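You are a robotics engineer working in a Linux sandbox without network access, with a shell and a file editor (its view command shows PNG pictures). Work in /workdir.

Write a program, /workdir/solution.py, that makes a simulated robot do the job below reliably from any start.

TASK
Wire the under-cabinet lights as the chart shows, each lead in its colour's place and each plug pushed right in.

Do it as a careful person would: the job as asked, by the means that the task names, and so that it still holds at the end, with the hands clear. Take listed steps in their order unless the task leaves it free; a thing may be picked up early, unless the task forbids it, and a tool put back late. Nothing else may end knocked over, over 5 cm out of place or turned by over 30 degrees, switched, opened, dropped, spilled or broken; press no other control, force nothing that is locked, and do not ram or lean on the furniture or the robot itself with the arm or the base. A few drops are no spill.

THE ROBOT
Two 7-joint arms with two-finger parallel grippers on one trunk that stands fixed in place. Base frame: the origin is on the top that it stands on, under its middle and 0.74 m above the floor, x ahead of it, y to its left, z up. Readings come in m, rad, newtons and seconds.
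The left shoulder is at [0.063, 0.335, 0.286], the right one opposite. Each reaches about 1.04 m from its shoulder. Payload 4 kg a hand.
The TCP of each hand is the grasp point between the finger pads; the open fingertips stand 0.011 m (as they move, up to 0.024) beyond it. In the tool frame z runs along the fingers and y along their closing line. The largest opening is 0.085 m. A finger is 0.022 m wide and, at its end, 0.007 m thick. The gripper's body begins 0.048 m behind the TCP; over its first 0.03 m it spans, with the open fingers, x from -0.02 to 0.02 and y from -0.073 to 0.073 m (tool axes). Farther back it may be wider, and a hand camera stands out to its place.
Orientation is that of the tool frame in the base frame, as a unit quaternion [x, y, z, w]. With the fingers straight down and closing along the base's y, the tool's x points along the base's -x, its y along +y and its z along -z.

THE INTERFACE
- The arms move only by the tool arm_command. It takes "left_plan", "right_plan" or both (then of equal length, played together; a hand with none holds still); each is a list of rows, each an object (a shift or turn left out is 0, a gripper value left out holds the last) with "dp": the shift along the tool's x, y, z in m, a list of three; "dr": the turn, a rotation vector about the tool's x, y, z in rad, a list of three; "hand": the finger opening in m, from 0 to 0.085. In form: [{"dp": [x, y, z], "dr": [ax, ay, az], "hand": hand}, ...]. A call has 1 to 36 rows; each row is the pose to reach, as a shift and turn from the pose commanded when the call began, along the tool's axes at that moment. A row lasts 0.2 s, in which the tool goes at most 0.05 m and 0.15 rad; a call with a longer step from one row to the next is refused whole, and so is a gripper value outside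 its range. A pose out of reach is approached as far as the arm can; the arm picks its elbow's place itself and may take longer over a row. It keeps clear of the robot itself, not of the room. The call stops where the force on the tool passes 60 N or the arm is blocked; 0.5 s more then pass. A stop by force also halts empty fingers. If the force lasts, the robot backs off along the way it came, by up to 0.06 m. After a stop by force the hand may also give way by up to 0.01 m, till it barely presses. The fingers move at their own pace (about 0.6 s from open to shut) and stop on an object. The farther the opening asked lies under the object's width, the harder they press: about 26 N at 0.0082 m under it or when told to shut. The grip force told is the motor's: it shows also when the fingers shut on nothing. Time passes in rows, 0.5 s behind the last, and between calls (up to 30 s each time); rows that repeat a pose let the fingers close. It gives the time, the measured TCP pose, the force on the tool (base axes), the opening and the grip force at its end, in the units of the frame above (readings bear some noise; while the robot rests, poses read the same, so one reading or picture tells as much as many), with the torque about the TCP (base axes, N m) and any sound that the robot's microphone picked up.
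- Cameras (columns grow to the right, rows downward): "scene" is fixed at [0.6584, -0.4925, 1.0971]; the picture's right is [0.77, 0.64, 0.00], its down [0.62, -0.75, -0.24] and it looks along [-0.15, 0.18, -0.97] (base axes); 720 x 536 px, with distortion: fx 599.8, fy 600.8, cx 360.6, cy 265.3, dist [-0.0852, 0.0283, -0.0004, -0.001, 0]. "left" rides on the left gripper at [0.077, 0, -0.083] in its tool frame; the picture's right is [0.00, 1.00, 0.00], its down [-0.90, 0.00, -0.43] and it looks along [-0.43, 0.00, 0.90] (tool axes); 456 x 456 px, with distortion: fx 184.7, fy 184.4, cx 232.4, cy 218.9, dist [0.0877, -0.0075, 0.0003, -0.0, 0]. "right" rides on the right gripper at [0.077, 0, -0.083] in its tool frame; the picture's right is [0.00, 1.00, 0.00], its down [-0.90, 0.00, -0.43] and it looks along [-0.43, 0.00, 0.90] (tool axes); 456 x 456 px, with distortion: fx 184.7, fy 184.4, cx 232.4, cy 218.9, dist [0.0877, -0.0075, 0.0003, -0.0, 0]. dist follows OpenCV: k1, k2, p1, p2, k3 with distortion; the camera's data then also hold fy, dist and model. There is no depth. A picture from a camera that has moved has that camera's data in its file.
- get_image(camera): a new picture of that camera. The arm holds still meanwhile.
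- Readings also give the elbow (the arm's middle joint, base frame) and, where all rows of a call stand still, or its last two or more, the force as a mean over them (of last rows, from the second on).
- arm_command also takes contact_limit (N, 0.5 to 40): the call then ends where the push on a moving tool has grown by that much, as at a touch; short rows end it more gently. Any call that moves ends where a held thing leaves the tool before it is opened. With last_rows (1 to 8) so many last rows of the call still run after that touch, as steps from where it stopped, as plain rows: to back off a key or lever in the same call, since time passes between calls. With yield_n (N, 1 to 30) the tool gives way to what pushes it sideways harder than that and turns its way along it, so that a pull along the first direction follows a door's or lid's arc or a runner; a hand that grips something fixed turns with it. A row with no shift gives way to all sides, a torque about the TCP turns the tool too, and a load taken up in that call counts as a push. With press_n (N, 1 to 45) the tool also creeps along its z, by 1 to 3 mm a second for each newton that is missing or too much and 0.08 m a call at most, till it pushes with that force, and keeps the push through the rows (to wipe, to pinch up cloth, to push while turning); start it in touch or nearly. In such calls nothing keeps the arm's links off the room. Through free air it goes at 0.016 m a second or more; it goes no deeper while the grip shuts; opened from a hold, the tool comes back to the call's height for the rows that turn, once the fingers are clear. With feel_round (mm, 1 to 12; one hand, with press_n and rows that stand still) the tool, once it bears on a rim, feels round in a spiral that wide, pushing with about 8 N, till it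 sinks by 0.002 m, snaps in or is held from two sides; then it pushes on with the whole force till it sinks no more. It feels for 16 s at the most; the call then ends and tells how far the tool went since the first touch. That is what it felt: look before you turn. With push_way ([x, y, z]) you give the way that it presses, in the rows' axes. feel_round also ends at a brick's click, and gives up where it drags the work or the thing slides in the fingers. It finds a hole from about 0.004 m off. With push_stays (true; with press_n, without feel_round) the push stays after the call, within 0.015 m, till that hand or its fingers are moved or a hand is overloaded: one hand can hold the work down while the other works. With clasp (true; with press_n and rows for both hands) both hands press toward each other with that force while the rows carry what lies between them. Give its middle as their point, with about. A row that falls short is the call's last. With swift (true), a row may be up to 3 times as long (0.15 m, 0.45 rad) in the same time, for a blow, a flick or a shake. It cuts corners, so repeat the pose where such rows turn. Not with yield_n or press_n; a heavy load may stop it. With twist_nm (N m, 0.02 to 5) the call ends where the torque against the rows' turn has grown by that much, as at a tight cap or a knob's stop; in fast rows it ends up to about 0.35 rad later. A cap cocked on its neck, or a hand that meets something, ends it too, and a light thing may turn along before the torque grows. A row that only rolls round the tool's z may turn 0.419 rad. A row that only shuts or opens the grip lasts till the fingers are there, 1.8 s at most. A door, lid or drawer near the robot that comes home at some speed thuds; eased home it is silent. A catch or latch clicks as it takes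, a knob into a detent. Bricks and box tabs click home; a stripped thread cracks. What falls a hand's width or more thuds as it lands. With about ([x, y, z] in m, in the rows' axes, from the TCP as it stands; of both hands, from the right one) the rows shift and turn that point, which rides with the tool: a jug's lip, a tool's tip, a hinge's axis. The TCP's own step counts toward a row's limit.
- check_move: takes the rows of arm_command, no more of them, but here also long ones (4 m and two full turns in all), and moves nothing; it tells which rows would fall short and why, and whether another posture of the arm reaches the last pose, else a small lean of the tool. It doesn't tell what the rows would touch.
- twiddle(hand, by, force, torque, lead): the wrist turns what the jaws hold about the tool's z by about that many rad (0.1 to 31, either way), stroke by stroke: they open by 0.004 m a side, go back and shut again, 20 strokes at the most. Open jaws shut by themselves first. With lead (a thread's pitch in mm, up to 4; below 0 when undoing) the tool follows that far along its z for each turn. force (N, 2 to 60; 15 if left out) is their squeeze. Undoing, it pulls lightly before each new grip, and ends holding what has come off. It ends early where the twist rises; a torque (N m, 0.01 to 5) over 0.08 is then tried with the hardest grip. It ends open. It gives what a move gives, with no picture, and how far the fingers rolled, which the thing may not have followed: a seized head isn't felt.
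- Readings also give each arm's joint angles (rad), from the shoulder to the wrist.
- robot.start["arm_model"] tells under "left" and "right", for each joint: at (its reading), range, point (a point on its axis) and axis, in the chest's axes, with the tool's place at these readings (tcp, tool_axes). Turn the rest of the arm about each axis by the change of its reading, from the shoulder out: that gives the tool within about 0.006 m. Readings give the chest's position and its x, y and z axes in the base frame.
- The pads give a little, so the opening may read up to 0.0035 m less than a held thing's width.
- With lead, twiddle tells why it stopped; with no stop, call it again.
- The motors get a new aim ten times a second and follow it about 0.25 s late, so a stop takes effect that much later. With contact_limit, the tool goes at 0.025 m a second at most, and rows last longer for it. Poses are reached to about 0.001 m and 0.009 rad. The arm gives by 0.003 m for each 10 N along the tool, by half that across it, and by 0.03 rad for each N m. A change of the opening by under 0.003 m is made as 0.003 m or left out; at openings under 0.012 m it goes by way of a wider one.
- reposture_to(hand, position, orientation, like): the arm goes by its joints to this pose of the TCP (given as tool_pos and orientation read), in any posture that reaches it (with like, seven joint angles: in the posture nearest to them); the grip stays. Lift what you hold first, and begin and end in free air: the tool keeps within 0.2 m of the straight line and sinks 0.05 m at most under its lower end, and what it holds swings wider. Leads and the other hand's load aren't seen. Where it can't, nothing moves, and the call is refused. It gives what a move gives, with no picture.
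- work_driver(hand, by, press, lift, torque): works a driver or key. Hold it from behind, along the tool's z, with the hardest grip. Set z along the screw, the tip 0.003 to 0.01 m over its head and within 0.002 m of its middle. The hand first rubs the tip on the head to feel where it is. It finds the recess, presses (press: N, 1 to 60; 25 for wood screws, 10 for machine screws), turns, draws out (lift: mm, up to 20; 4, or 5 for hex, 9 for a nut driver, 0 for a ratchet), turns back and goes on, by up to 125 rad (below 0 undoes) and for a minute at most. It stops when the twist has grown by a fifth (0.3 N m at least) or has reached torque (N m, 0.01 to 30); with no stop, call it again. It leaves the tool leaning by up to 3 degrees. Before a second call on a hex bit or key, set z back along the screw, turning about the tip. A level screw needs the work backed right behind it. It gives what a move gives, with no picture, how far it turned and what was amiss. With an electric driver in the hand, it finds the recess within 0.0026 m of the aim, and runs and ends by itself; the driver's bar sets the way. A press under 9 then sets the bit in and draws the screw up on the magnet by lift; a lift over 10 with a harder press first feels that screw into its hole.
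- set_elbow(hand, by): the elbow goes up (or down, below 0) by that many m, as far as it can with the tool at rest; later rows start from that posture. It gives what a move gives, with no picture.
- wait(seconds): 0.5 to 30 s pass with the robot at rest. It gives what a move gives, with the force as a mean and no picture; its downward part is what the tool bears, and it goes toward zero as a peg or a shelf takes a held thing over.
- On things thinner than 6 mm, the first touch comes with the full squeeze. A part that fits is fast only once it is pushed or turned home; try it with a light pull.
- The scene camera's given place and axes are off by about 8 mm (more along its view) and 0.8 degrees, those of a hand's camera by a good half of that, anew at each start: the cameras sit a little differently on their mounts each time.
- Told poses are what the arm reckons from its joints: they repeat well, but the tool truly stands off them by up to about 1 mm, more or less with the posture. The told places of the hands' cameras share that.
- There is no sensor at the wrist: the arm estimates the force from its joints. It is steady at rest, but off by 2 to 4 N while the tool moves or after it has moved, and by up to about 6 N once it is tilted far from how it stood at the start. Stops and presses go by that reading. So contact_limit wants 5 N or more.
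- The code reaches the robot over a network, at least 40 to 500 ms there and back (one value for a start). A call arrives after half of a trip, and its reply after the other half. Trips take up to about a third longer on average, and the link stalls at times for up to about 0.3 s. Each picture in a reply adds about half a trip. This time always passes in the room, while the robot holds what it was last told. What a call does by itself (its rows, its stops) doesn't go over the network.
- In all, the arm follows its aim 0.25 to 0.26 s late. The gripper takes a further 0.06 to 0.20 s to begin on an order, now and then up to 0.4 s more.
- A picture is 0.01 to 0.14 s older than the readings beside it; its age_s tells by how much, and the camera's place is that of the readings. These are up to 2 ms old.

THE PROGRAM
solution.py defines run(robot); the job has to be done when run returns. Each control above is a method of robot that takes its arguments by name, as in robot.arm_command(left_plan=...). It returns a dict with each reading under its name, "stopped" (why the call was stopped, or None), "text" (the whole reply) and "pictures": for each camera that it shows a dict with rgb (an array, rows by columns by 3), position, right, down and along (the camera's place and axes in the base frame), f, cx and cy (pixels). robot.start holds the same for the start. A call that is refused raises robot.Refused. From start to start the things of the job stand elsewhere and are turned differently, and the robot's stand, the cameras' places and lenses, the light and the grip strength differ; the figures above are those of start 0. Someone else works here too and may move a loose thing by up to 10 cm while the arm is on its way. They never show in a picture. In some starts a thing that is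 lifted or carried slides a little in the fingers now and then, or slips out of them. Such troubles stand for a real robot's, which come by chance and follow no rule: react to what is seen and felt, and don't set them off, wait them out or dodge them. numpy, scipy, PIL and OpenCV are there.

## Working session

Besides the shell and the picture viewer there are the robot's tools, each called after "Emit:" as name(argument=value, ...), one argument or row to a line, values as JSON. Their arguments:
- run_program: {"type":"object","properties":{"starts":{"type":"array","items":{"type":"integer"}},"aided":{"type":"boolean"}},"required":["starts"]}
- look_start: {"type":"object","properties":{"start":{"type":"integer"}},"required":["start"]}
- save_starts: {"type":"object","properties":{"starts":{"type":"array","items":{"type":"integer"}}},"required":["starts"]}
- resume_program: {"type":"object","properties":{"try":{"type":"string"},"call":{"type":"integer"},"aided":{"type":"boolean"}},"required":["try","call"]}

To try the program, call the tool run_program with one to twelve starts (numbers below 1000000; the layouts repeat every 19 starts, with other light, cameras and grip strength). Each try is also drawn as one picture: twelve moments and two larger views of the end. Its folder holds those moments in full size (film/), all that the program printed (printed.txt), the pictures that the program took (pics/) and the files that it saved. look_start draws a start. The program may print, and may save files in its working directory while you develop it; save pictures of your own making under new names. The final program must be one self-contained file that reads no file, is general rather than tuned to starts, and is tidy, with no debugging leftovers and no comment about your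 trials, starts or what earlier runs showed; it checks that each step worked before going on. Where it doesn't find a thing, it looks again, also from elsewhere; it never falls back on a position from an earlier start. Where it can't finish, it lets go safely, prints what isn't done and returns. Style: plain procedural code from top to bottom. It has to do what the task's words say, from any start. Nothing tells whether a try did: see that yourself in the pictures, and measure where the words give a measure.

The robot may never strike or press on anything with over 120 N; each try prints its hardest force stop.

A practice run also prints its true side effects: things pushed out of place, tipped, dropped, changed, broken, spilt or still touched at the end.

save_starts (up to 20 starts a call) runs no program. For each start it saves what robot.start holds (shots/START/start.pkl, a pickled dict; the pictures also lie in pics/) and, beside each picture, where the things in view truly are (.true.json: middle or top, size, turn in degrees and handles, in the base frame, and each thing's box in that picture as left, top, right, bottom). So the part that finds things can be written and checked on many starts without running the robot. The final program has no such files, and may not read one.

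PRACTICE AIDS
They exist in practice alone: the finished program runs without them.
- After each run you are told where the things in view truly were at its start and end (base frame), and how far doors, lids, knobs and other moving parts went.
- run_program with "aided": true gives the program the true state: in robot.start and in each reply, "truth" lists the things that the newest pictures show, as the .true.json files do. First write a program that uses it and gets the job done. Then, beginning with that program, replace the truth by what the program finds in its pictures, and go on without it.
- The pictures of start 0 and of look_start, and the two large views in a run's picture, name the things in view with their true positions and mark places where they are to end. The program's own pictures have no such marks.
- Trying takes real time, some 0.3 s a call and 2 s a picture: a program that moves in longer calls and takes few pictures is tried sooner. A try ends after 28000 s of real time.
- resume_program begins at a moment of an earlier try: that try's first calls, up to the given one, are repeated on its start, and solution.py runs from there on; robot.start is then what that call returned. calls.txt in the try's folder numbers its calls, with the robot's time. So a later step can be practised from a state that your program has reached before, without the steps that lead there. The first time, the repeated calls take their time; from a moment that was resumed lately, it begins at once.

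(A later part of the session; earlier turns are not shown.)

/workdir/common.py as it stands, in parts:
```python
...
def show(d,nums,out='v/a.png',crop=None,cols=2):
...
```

```bash
cd /workdir && for s in 15 8; do echo == $s; sed '/^SOCKETS/q' runs/013_start$s/log.txt | grep -v "^  #" | cut -c1-100 | head -48; done; python3 -c "
from common import *
show('013_start15',[1,2,3,4,5,6,7,8,9,10,11,12,13,14,15,16,17,18,19,20,21],crop=(40,400))"
```

```text
== 15
CAL [0.27728, -0.18571, -1e-05] [-0.00086, 7e-05, 0.00537, 0.00901, 0.00487, -0.00938] True
LEADS 1 black 1 [] 8(0.91,0.88) 4.1s
CLOSE 2 0.90 c26/32 [329.6, -222.6] 5 [0.2, -0.3]
PULL 3 ([236.7, -234.3, 26.3], [-30.9, -16.5, -0.0])
LEADS 4 black 1 [] 8(0.88,0.85) 4.0s
CLOSE 5 0.89 c122/113 [297.9, -231.1] 13 [0.0, -0.4]
PULL 6 ([214.9, -250.0, 26.4], [-30.3, -17.5, -0.0])
LEADS 7 black 1 [] 15(0.84,0.72) 4.1s
CLOSE 8 0.71 c161/174 [267.1, -248.6] 15 [-0.1, -0.5]
PULL 9 ([205.1, -263.3, 26.4], [-1.6, -50.0, -0.0])
LEADS 10 black 1 [] 23(0.70,0.64) 3.4s
CLOSE 11 0.62 c166/168 [257.8, -281.3] 28 [0.4, -1.0]
PICK driver OUT None
LEADS 12 black 1 []  2.3s
LEADS 13 black 1 []  2.2s
LEADS 14 black 1 [] 19(0.74,0.71) 4.2s
CLOSE 15 0.68 c136/177 [259.5, -279.5] 24 [0.3, -0.8]
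PULL 16 ([236.0, -289.8, 26.3], [-21.3, 27.8, -0.0])
LEADS 17 black 1 [] 18(0.76,0.74) 4.1s
CLOSE 18 0.71 c136/169 [261.0, -278.9] 25 [-0.5, -0.3]
PICK driver OUT None
LEADS 19 black 1 [] 16(0.79,0.75) 4.8s
CLOSE 20 0.74 c115/143 [262.8, -276.4] 24 [-0.8, -0.4]
PULL 21 ([230.9, -290.8, 26.3], [10.6, -64.1, -0.0])
LEADS 22 black 1 []  2.2s
LEADS 23 black 1 []  2.0s
LEADS 24 black 1 []  2.1s
LEADS 25 blue 1 [] 4(0.95,0.94) 3.8s
CLOSE 26 0.94 c0/0 [522.7, -233.1] -23 [-0.9, -0.5]
PICK dimmer OUT [180.0, 5.0, 0.0]
PUSH dimmer OUT True [386.3, -185.7, 31.0]
LEADS 27 blue 1 ['dimmer OUT'] 10(0.90,0.92) 3.8s
CLOSE 28 0.94 c0/0 [493.5, -265.0] -14 [0.5, -0.7]
PICK splitter IN [180.0, 5.0, 0.0]
PUSH splitter IN True [449.3, -185.7, 31.0]
LEADS 29 white 3 [] 6(0.91,0.90) 6(0.90,0.89) 12(0.90,0.85) 12.4s
CLOSE 30 0.88 c0/0 [660.2, -217.5] 171 [0.0, -1.6]
PICK light 3 [0.0, 5.0, 0.0]
PUSH light 3 True [864.3, -185.7, 31.0]
LEADS 31 white 3 ['light 3'] 5(0.90,0.91) 6(0.91,0.90) 10(0.91,0.86) 11.0s
CLOSE 32 0.91 c0/0 [733.0, -275.3] 141 [1.0, 0.2]
PICK splitter 3 [0.0, 0.0, 0.0]
PUSH splitter 3 True [573.3, -185.7, 31.0]
LEADS 33 white 2 [] 7(0.91,0.87) 11(0.90,0.88) 7.9s
CLOSE 34 0.90 c0/0 [578.3, -306.7] 160 [-0.9, 0.3]
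PICK light 2 [0.0, 5.0, 0.0]
PUSH light 2 True [764.3, -185.7, 31.0]
LEADS 35 white 2 ['light 2'] 5(0.90,0.88) 11(0.90,0.88) 7.9s
== 8
CAL [0.27709, -0.18523, -0.00059] [-0.00542, 0.0048, 0.00205, -0.00028, 0.00188, 0.00616] True
LEADS 1 black 1 [] 8(0.91,0.81) 4.2s
CLOSE 2 0.94 c0/0 [257.6, -217.8] 1 [0.6, 0.3]
PICK driver OUT [180.0, -10.0, 0.0]
PUSH driver OUT True [277.1, -185.2, 31.0]
LEADS 3 black 1 ['driver OUT'] 8(0.90,0.85) 3.8s
CLOSE 4 0.80 c0/0 [321.8, -218.8] 78 [-0.3, -1.6]
PICK dimmer IN [180.0, 0.0, 0.0]
PUSH dimmer IN True [342.1, -185.3, 31.0]
LEADS 5 blue 1 [] 3(0.94,0.93) 4.4s
CLOSE 6 0.94 c0/0 [429.4, -230.7] 34 [-0.3, -0.1]
PICK dimmer OUT [180.0, 5.0, 0.0]
PUSH dimmer OUT True [386.1, -185.3, 31.0]
LEADS 7 blue 1 ['dimmer OUT'] 4(0.90,0.95) 4.6s
CLOSE 8 0.94 c17/22 [452.7, -264.9] 32 [-1.3, -0.1]
PICK splitter IN [180.0, 5.0, 0.0]
PUSH splitter IN True [449.1, -185.3, 31.0]
LEADS 9 white 3 [] 6(0.89,0.88) 6(0.93,0.93) 8(0.93,0.92) 10.7s
CLOSE 10 0.85 c0/0 [662.7, -211.6] 179 [-0.4, -0.5]
PICK light 3 None
LEADS 11 white 3 [] 6(0.93,0.92) 6(0.90,0.89) 8(0.93,0.92) 11.1s
CLOSE 12 0.86 c0/0 [662.7, -211.3] 179 [-0.4, -0.8]
PULL 13 ([695.9, -212.4, 24.9], [33.0, -37.6, -0.0])
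LEADS 14 white 3 [] 7(0.93,0.91) 8(0.92,0.91) 11(0.85,0.81) 11.0s
CLOSE 15 0.89 c99/117 [693.5, -241.9] -172 [-1.0, -0.1]
PULL 16 ([726.8, -237.6, 24.0], [33.1, -11.3, -0.0])
LEADS 17 white 3 [] 5(0.93,0.91) 7(0.92,0.92) 13(0.88,0.75) 11.6s
CLOSE 18 0.89 c88/131 [719.5, -244.9] -176 [1.1, -0.5]
PICK light 3 None
LEADS 19 white 3 [] 5(0.93,0.92) 7(0.92,0.92) 10(0.91,0.79) 11.7s
CLOSE 20 0.92 c65/99 [719.0, -242.2] -170 [1.2, -0.3]
PULL 21 ([754.0, -236.4, 24.9], [19.1, -46.2, -0.0])
LEADS 22 white 3 [] 7(0.93,0.92) 7(0.92,0.92) 10(0.88,0.87) 11.7s
CLOSE 23 0.90 c23/7 [719.3, -259.7] 169 [1.5, -0.8]
PICK light 3 [0.0, 5.0, 0.0]
PUSH light 3 True [864.1, -185.6, 31.0]
LEADS 24 white 3 ['light 3'] 7(0.93,0.92) 7(0.93,0.91) 9(0.90,0.88) 10.2s
CLOSE 25 0.86 c80/83 [768.2, -305.3] 167 [0.2, 0.0]
PULL 26 ([814.0, -312.6, 26.0], [23.1, -26.3, -0.0])
LEADS 27 white 3 ['light 3'] 5(0.93,0.91) 6(0.93,0.92) 8(0.90,0.91) 11.8s
CLOSE 28 0.91 c46/50 [785.7, -336.8] -168 [-0.1, 0.3]
PULL 29 ([812.2, -331.8, 26.0], [23.9, 25.5, -0.0])
LEADS 30 white 3 ['light 3'] 5(0.93,0.91) 8(0.92,0.91) 8(0.90,0.89) 11.1s
CLOSE 31 0.89 c0/0 [810.0, -310.8] -165 [-0.8, -0.0]
PICK splitter 3 [0.0, -10.0, 0.0]
PUSH splitter 3 True [573.1, -185.4, 31.0]
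LEADS 32 white 2 [] 9(0.92,0.90) 10(0.91,0.86) 7.3s
CLOSE 33 0.85 c209/174 [576.1, -244.3] -165 [-1.0, -0.1]
```

View /workdir/v/a.png

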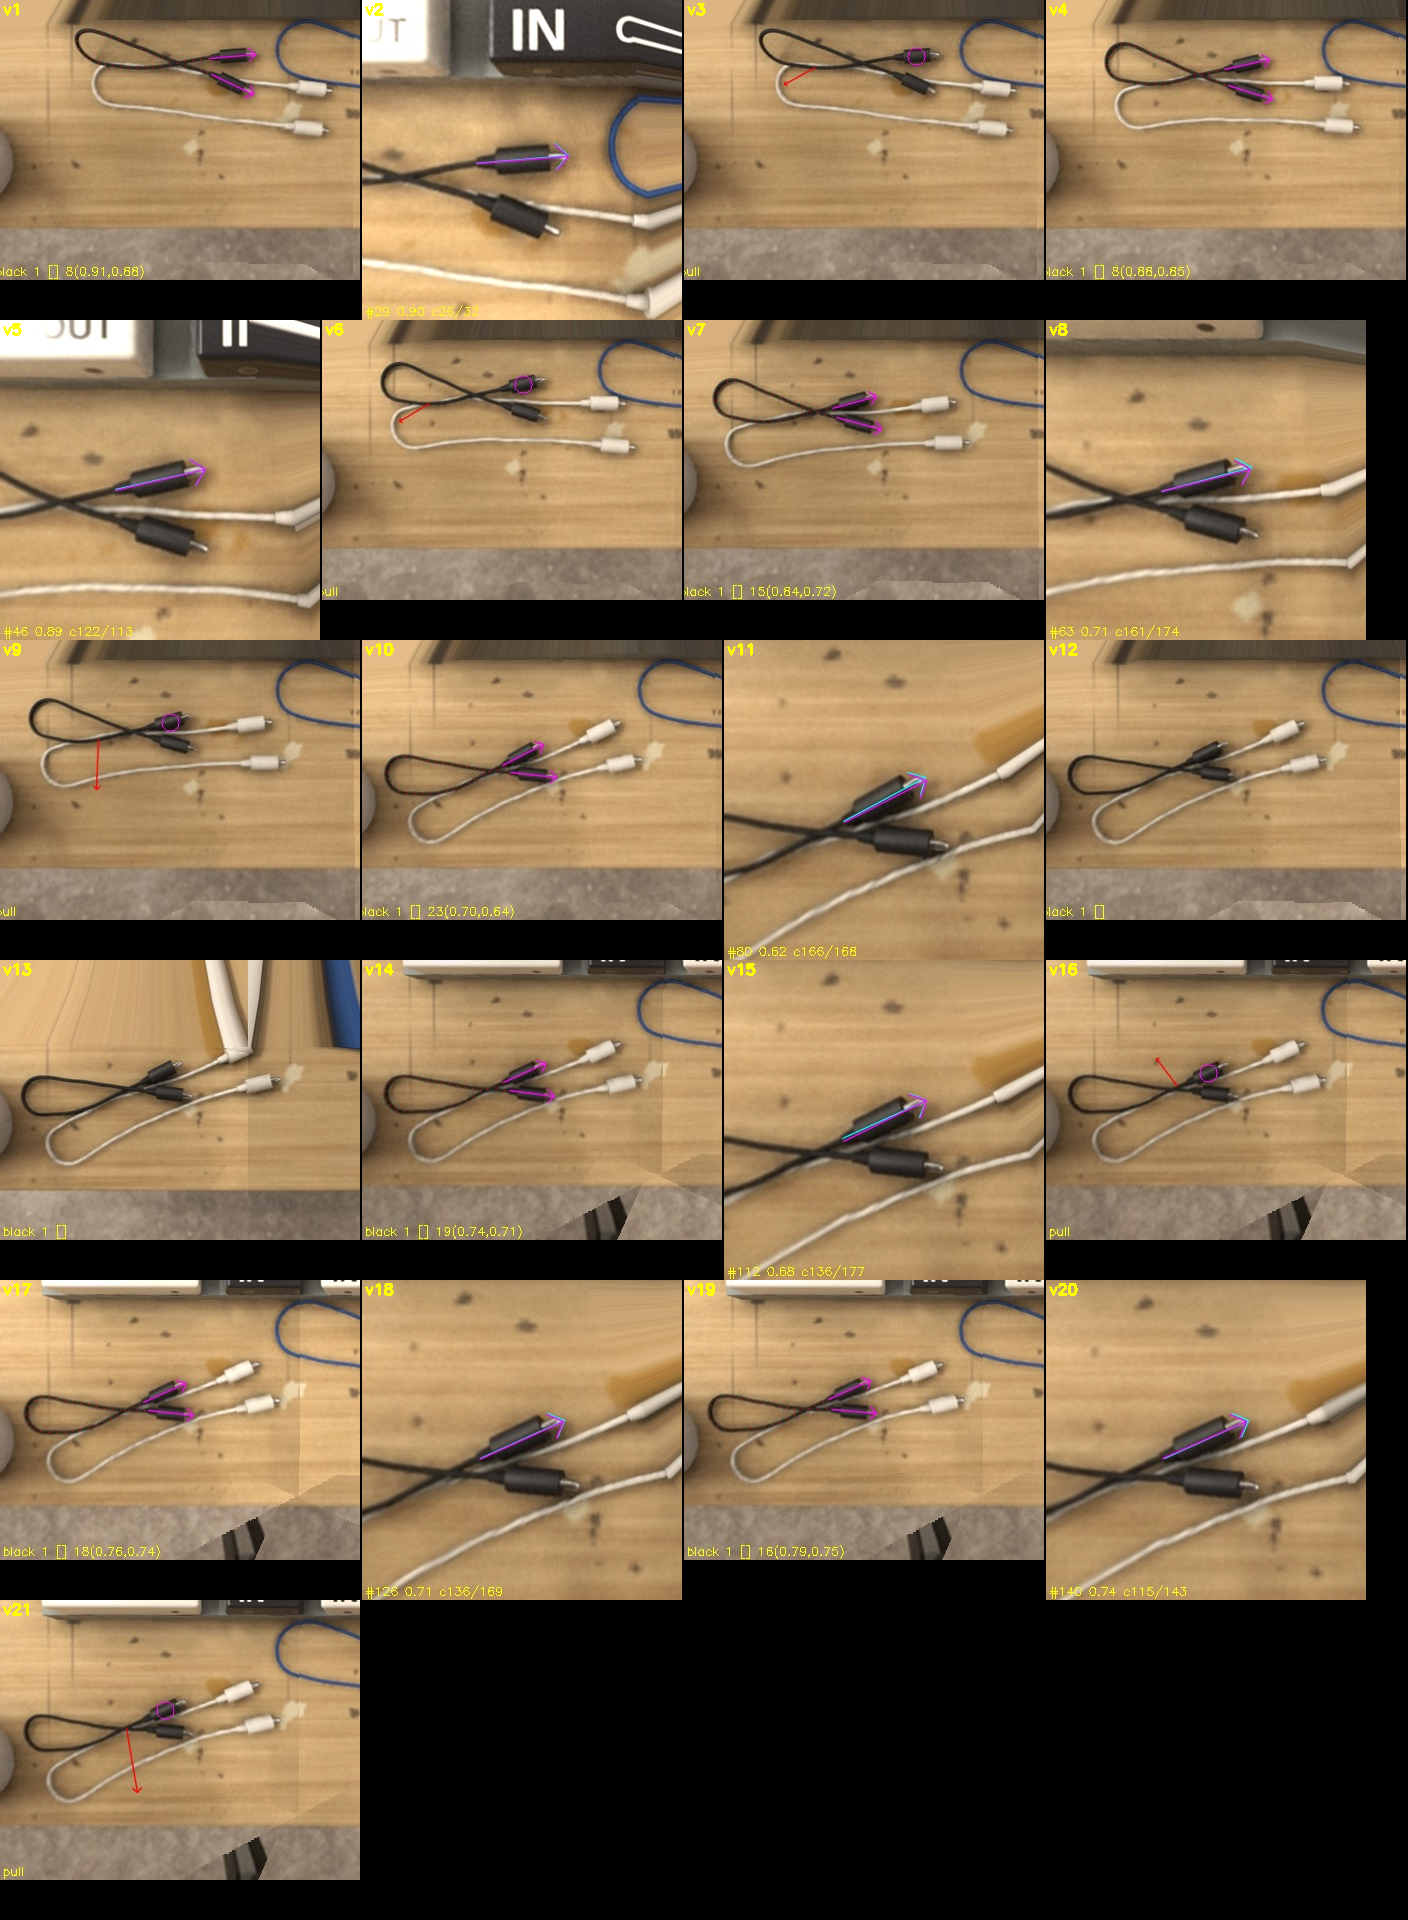

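```bash
cd /workdir && sed -n '/^CLOSE 10 /,/^PICK/p;/^CLOSE 18 /,/^PICK/p' runs/013_start8/log.txt | cut -c1-150; sed '/^SOCKETS/q' runs/013_start8/log.txt | sed -n '/^LEADS 32/,$p' | grep -v "survey\|look_" | cut -c1-150 | tail -42;  python3 -c "
from common import *
show('013_start8',[11,14,17,22,24,27,30,32,35,37,40,43],crop=(330,860))"
```

```text
CLOSE 10 0.85 c0/0 [662.7, -211.6] 179 [-0.4, -0.5]
  #107 t=254 come_down [667.0, -212.3, 76.8] F [-1.8, 0.4, 0.0] o 0.0235 0.0 q3 0.562
  #108 t=257 come_down [667.1, -212.7, 28.4] F [-0.8, -1.7, 4.1] o 0.0235 0.1 q3 0.536
  #109 t=258 let_go [667.1, -212.7, 28.4] F [-0.9, -1.7, 3.7] o 0.0235 0.0 q3 0.534
  #110 t=260 let_go [669.9, -212.5, 109.9] F [-1.2, -1.5, -0.8] o 0.0235 0.1 q3 0.572
PICK light 3 None
CLOSE 18 0.89 c88/131 [719.5, -244.9] -176 [1.1, -0.5]
  #155 t=379 come_down [725.1, -244.6, 76.1] F [-0.6, -1.8, -0.3] o 0.0241 0.1 q3 0.581
  #156 t=382 come_down [726.3, -245.5, 29.6] F [0.0, -2.0, 4.1] o 0.0241 0.4 q3 0.565
  #157 t=383 let_go [726.2, -245.6, 29.3] F [-0.3, -2.0, 4.2] o 0.0241 0.0 q3 0.565
  #158 t=385 let_go [728.5, -245.3, 110.3] F [0.6, -1.0, -1.5] o 0.0241 0.1 q3 0.614
PICK light 3 None
  #283 t=717 pick_up [623.4, -222.5, 78.2] F [0.8, 0.5, -2.3] o 0.0139 28.4 q3 0.386
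PICK light 2 [0.0, 5.0, 0.0]
  #284 t=724 push_in [762.9, -229.6, 50.9] F [-0.8, 0.0, 0.7] o 0.0139 28.8 q3 0.668
  #285 t=726 push_in [762.5, -217.5, 50.8] F [-0.8, -1.6, -1.0] o 0.0139 28.2 q3 0.67
  #286 t=731 push_in [763.2, -195.0, 50.1] F [-0.6, -3.1, -1.7] o 0.0139 29.1 q3 0.738 the right tool went since the first touch: [0.0003, 0.0136, -0.
PUSH light 2 True [764.1, -185.5, 31.0]
  #287 t=733 let_go [763.2, -195.0, 50.2] F [-0.1, -2.4, -0.8] o 0.0235 0.1 q3 0.738
  #288 t=735 let_go [761.1, -192.8, 109.9] F [-0.6, -0.6, -0.4] o 0.0235 0.1 q3 0.74
LEADS 37 white 2 ['light 2'] 9(0.91,0.91) 12(0.90,0.75) 7.8s
CLOSE 38 0.85 c88/94 [637.8, -294.9] 171 [-0.2, 0.3]
PULL 39 ([692.9, -309.1, 24.9], [23.1, -26.3, -0.0])
  #300 t=766 come_down [692.6, -308.6, 72.5] F [0.9, -0.5, 0.3] o 0.0145 0.0 q3 0.567
  #301 t=769 come_down [693.1, -309.1, 24.1] F [-1.9, -0.4, 3.6] o 0.0145 0.1 q3 0.543
  #302 t=770 pull_cable [693.1, -308.9, 24.8] F [-0.3, -0.9, 0.0] o 0.0145 0.0 q3 0.545
  #303 t=771 pull_cable [692.8, -309.0, 25.5] F [-0.3, 0.3, -0.2] o 0.002 28.7 q3 0.545
  #304 t=774 pull_cable [704.3, -321.3, 43.7] F [-4.0, 2.0, -2.1] o 0.002 28.6 q3 0.543 stopped in row 10 (right hand): the force on the tool changed 
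  #305 t=775 let_go [705.0, -322.8, 44.5] F [0.3, 0.0, -1.2] o 0.0151 0.1 q3 0.543
  #306 t=777 let_go [707.2, -324.5, 109.6] F [-0.5, 0.3, -3.1] o 0.0151 0.0 q3 0.55
LEADS 40 white 2 ['light 2'] 8(0.91,0.91) 15(0.90,0.71) 6.6s
CLOSE 41 0.85 c88/91 [648.6, -296.2] 167 [3.9, -0.4]
PULL 42 ([681.9, -303.8, 24.9], [33.8, -9.1, -0.0])
  #317 t=806 come_down [681.1, -304.2, 71.8] F [-0.5, 0.7, -0.7] o 0.0151 0.1 q3 0.48
  #318 t=809 come_down [681.1, -302.7, 24.4] F [-2.5, 0.4, 2.7] o 0.0151 0.0 q3 0.483
  #319 t=810 pull_cable [680.1, -301.7, 25.6] F [-0.9, -0.2, -1.4] o 0.0151 0.0 q3 0.483
  #320 t=812 pull_cable [680.2, -301.6, 25.9] F [-0.9, -0.3, -1.7] o 0.0072 29.0 q3 0.483
  #321 t=815 pull_cable [713.3, -311.0, 30.3] F [-1.0, 1.4, 1.9] o 0.0072 28.5 q3 0.478
  #322 t=816 let_go [714.4, -311.1, 30.6] F [-0.3, -0.1, -1.2] o 0.0148 0.1 q3 0.478
  #323 t=818 let_go [715.6, -312.1, 110.0] F [-0.6, 0.6, -1.5] o 0.0148 0.0 q3 0.482
LEADS 43 white 2 ['light 2'] 7(0.92,0.91) 13(0.90,0.73) 6.5s
CLOSE 44 0.79 c0/0 [667.2, -291.9] 170 [0.7, 0.8]
  #334 t=846 come_down [671.5, -292.3, 77.3] F [-0.6, -0.9, -0.4] o 0.0241 0.0 q3 0.482
  #335 t=848 come_down [671.3, -292.0, 26.7] F [-0.6, -0.8, 0.1] o 0.0241 0.1 q3 0.487
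  #336 t=850 pick_up [671.4, -292.0, 27.0] F [-0.7, -0.7, 0.1] o 0.0139 28.8 q3 0.487
  #337 t=854 pick_up [671.3, -291.8, 78.0] F [-0.2, -0.6, -2.4] o 0.0139 28.8 q3 0.497
PICK splitter 2 [0.0, 5.0, 0.0]
  #338 t=860 push_in [557.1, -244.4, 79.6] F [4.3, -0.3, -1.9] o 0.0139 28.7 q3 0.737 stopped in row 12 (right hand): the force on the tool changed by
PUSH splitter 2 False [532.1, -185.4, 31.0]
  #339 t=861 put_down [557.2, -244.5, 79.8] F [4.4, -0.2, -2.0] o 0.0139 28.5 q3 0.737
  #340 t=864 put_down [553.7, -250.6, 28.1] F [-0.7, -0.1, 0.2] o 0.0139 29.1 q3 0.703 heard: pop
  #341 t=866 let_go [553.8, -250.4, 28.5] F [-0.7, 0.1, 0.3] o 0.0235 0.4 q3 0.705
  #342 t=868 let_go [550.8, -253.5, 109.6] F [-0.2, -1.0, -2.7] o 0.0235 0.1 q3 0.812
SOCKETS {'light 2': np.float64(6.2), 'splitter IN': np.float64(5.2), 'splitter 3': np.float64(6.3), 'driver OUT': np.float64(5.2), 'dimmer IN': np.flo
```

View /workdir/v/a.png

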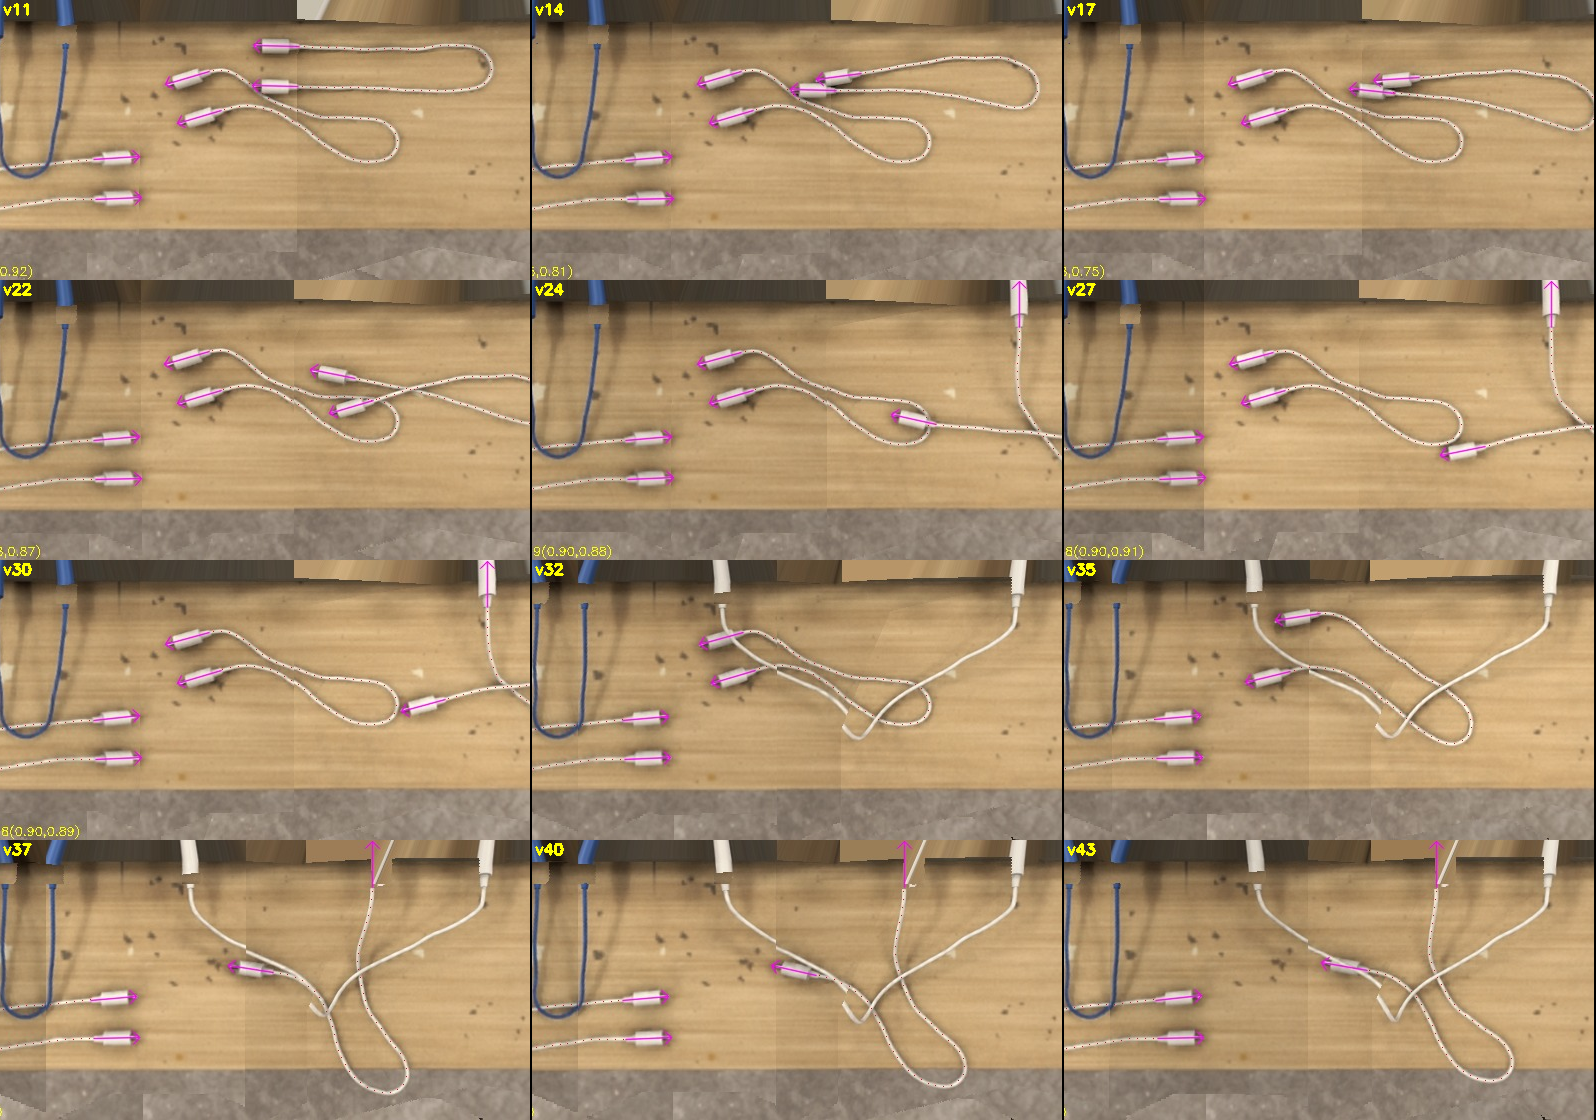

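```bash
cd /workdir && wc -l src/*.py dbg.py && cat src/00_head.py src/10_motion.py src/20_camera.py
```

```text
   64 src/00_head.py
  110 src/10_motion.py
   70 src/20_camera.py
  111 src/30_rail.py
  245 src/40_leads.py
  279 src/50_handle.py
   94 src/90_run.py
  105 dbg.py
 1078 total
"""Wire the under-cabinet lights as the chart shows, with the right hand and its camera."""
import cv2
import numpy as np
from scipy.ndimage import maximum_filter
from scipy.optimize import least_squares, minimize
from scipy.spatial.transform import Rotation

# The rail, in m from the driver's socket: x along the rail, y into the sockets.
SOCKETS = {
    "driver OUT": 0.0, "dimmer IN": 0.065, "dimmer OUT": 0.109, "splitter IN": 0.172,
    "splitter 1": 0.214, "splitter 2": 0.255, "splitter 3": 0.296,
    "light 1": 0.387, "light 2": 0.487, "light 3": 0.587,
}
SOCKET_Z = 0.031
BOX_TOP = 0.043
PLATE = (-0.127, 0.648, -0.002, 0.088)
BENCH_EDGE = -0.218

# What the chart shows.
CHART = [
    ("black", "driver OUT", "dimmer IN"),
    ("blue", "dimmer OUT", "splitter IN"),
    ("white", "splitter 3", "light 3"),
    ("white", "splitter 2", "light 2"),
    ("white", "splitter 1", "light 1"),
]

# A plug, in m from the middle of its body.
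PLUG_RADIUS = 0.007
BODY_HALF = 0.0137
PLUG_HALF = 0.023
SEATED_OUT = 0.0125
CABLE_RADIUS = 0.002
CABLE_LENGTH = {"black": 0.275, "blue": 0.275, "white": 0.412}

# The robot.
SHOULDER = np.array([0.06, -0.333, 0.286])
WRIST_TO_TCP = 0.31
FINGER_END = 0.024
CAMERA_IN_TOOL = np.array([0.077, 0.0, -0.083])
NARROW = 0.024
HOVER_Z = 0.09
DOWN = np.diag([-1.0, 1.0, -1.0])
UP = np.array([0.0, 0.0, 1.0])

state = {}


def turn(vector):
    return Rotation.from_rotvec(vector).as_matrix()


def unit(vector):
    return np.asarray(vector, float) / np.linalg.norm(vector)


def level(heading):
    return np.array([np.cos(heading), np.sin(heading), 0.0])


def wrap(angle):
    return (angle + np.pi) % (2 * np.pi) - np.pi


# ---------------------------------------------------------------- moving the arms

def pose(side="right"):
    reply = state["reply"]
    return (np.array(reply[side + "_tool_pos"], float),
            Rotation.from_quat(reply[side + "_orientation"]).as_matrix())


def tool_axes(heading, pitch=0.0, roll=0.0):
    """Fingers down, camera on the far side from the heading; pitch swings the fingers towards the heading."""
    return Rotation.from_euler("ZXY", [heading, roll, -pitch]).as_matrix() @ DOWN


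def wrist_from_shoulder(place, axes):
    return place - WRIST_TO_TCP * axes[:, 2] - SHOULDER


def lean_and_spin(place, axes):
    """The tool's lean from upright, and its heading counted within the one turn that the wrist has."""
    axis = np.cross(-UP, axes[:, 2])
    size = np.linalg.norm(axis)
    lean = axis * (np.arctan2(size, -axes[2, 2]) / size if size > 1e-9 else 1.0)
    upright = turn(-lean) @ axes
    wrist = wrist_from_shoulder(place, axes)
    bearing = np.arctan2(wrist[1], wrist[0])
    return lean, bearing + (np.arctan2(-upright[1, 0], -upright[0, 0]) - bearing) % (2 * np.pi)


def strain(place, axes):
    """How far a pose lies outside what the right arm reaches with ease (0 inside), in m."""
    wrist = wrist_from_shoulder(place, axes)
    reach = np.linalg.norm(wrist)
    spin = lean_and_spin(place, axes)[1] - np.arctan2(wrist[1], wrist[0])
    return (max(0.0, reach - 0.70) + max(0.0, 0.275 - np.hypot(wrist[0], wrist[1]))
            + 0.2 * max(0.0, abs(spin - np.pi) - 2.65))


def command(robot, rows, side="right", **options):
    state["reply"] = robot.arm_command(**{side + "_plan": rows}, **options)
    if heard("pop"):
        state["unsure"] = True
    return state["reply"]


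def heard(sound):
    return sound in str(state["reply"].get("heard"))


def move(robot, way, side="right", step=0.045, opening=None, **options):
    """Go through the poses of way; True if the last one was reached."""
    start = state["aim"].get(side) or pose(side)
    poses = []
    for (p0, a0), (p1, a1) in zip([start] + way, way):
        (lean0, spin0), (lean1, spin1) = lean_and_spin(p0, a0), lean_and_spin(p1, a1)
        spin = spin1 - spin0 if side == "right" else wrap(spin1 - spin0)
        count = max(np.linalg.norm(p1 - p0) / step, np.hypot(np.linalg.norm(lean1 - lean0), spin) / 0.135, 1)
        count = int(np.ceil(count))
        for share in np.arange(1, count + 1) / count:
            poses.append((p0 + share * (p1 - p0),
                          turn(lean0 + share * (lean1 - lean0)) @ turn(UP * (spin0 + share * spin)) @ DOWN))
    for first in range(0, len(poses), 20):
        part = poses[first:first + 20]
        rows = [{"dp": (start[1].T @ (p - start[0])).tolist(),
                 "dr": Rotation.from_matrix(start[1].T @ a).as_rotvec().tolist()} for p, a in part]
        if opening is not None:
            rows[0]["hand"] = opening
        reply = command(robot, rows, side, **options)
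        start = state["aim"][side] = part[-1]
        if reply["stopped"] or np.linalg.norm(pose(side)[0] - start[0]) > 0.004:
            state["aim"][side] = None
            return False
    return True


def set_fingers(robot, opening):
    return command(robot, [{"hand": opening}])["right_opening"]


def park_left_hand(robot):
    """Up from over the chart, then back and aside."""
    place, axes = pose("left")
    raised = np.array([min(place[0], 0.48), place[1], 0.37])
    move(robot, [(raised, axes)], "left")
    move(robot, [(np.array([0.36, 0.25, 0.39]), axes)], "left")


def ready_right_hand(robot):
    """Into the posture from which the wrist can turn to every plug."""
    orientation = Rotation.from_matrix(tool_axes(np.pi / 2)).as_quat().tolist()
    state["reply"] = robot.reposture_to(hand="right", position=[0.45, -0.50, 0.32], orientation=orientation,
                                        like=[-0.4, 0.3, 0.0, 1.5, 0.0, 1.35, -1.15])
    state["aim"]["right"] = None


def raise_elbow(robot):
    if abs(state["reply"]["right_joint angles"][2]) > 0.4:
        state["reply"] = robot.set_elbow(hand="right", by=0.15)


def camera_pose(target, eye, axes):
    """The tool's pose with its camera at eye, swung round target as far as the arm's reach needs."""
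    options = []
    for roll in np.radians(np.arange(-45, 46, 3)):
        swing = turn([0.0, -roll, 0.0])
        place = target + swing @ (eye - target - axes @ CAMERA_IN_TOOL)
        place[2] = max(place[2], HOVER_Z)
        options.append((strain(place, swing @ axes) + 0.01 * abs(roll), place, swing @ axes))
    return min(options, key=lambda option: option[0])[1:]


# ---------------------------------------------------------------- pictures

def corrected(picture, error):
    """The picture with its camera shifted and turned by error, given in the camera's own axes."""
    axes = np.stack([picture["right"], picture["down"], picture["along"]], axis=1)
    right, down, along = (axes @ turn(error[3:])).T
    return dict(picture, position=picture["position"] + axes @ error[:3], right=right, down=down, along=along)


def project(picture, points):
    offset = np.asarray(points, float) - picture["position"]
    depth = np.maximum(offset @ picture["along"], 1e-3)
    x = np.clip(offset @ picture["right"] / depth, -1.6, 1.6)
    y = np.clip(offset @ picture["down"] / depth, -1.6, 1.6)
    k1, k2, p1, p2, k3 = picture["dist"]
    r2 = x * x + y * y
    gain = 1 + r2 * (k1 + r2 * (k2 + r2 * k3))
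    return np.stack([picture["cx"] + picture["f"] * (x * gain + 2 * p1 * x * y + p2 * (r2 + 2 * x * x)),
                     picture["cy"] + picture["fy"] * (y * gain + p1 * (r2 + 2 * y * y) + 2 * p2 * x * y)], axis=-1)


def sample(picture, points):
    """The colours that the picture shows at a grid of points, and where it shows them at all."""
    pixels = project(picture, points).astype(np.float32)
    colours = cv2.remap(picture["rgb"].astype(np.float32), pixels, None, cv2.INTER_CUBIC,
                        borderMode=cv2.BORDER_REPLICATE)
    return np.maximum(colours, 1.0), cv2.remap(picture["clear"], pixels, None, cv2.INTER_NEAREST) > 0


def plane(origin, across, along, shape, cell):
    """A grid of points: columns go across, rows go along."""
    rows, columns = np.mgrid[:shape[0], :shape[1]] * cell
    return origin + columns[..., None] * np.asarray(across) + rows[..., None] * np.asarray(along)


def without(picture, points):
    """The picture with the outline of these points marked as hidden."""
    clear = picture["clear"].copy()
    cv2.fillConvexPoly(clear, cv2.convexHull(np.rint(project(picture, points)).astype(np.int32)), 0)
    return dict(picture, clear=clear)


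def without_gripper(picture, place, axes, opening):
    half = opening / 2 + 0.011
    corners = [(0.013, half, FINGER_END + 0.003), (0.018, half + 0.022, -0.018), (0.022, 0.08, -0.05),
               (0.045, 0.08, -0.09)]
    points = np.array([(x, side * y, z) for x, y, z in corners for side in (-1, 1)])
    return without(picture, place + points @ axes.T)


def take_picture(robot, camera):
    picture = robot.get_image(camera=camera)["pictures"][camera]
    return dict(picture, clear=np.ones(picture["rgb"].shape[:2], np.uint8))


def hand_picture(robot):
    picture = corrected(take_picture(robot, "right"), state["camera error"])
    return without_gripper(picture, *pose(), state["reply"]["right_opening"])


def peak(scores):
    """Row, column and height of the highest score, between the cells."""
    row, column = np.unravel_index(scores.argmax(), scores.shape)
    padded = np.pad(scores, 1, mode="reflect")
    place = []
    for index, (a, b, c) in ((row, padded[row:row + 3, column + 1]), (column, padded[row + 1, column:column + 3])):
        place.append(index + (a - c) / (2 * min(a - 2 * b + c, -1e-9)))
    return place[0], place[1], scores[row, column]
```

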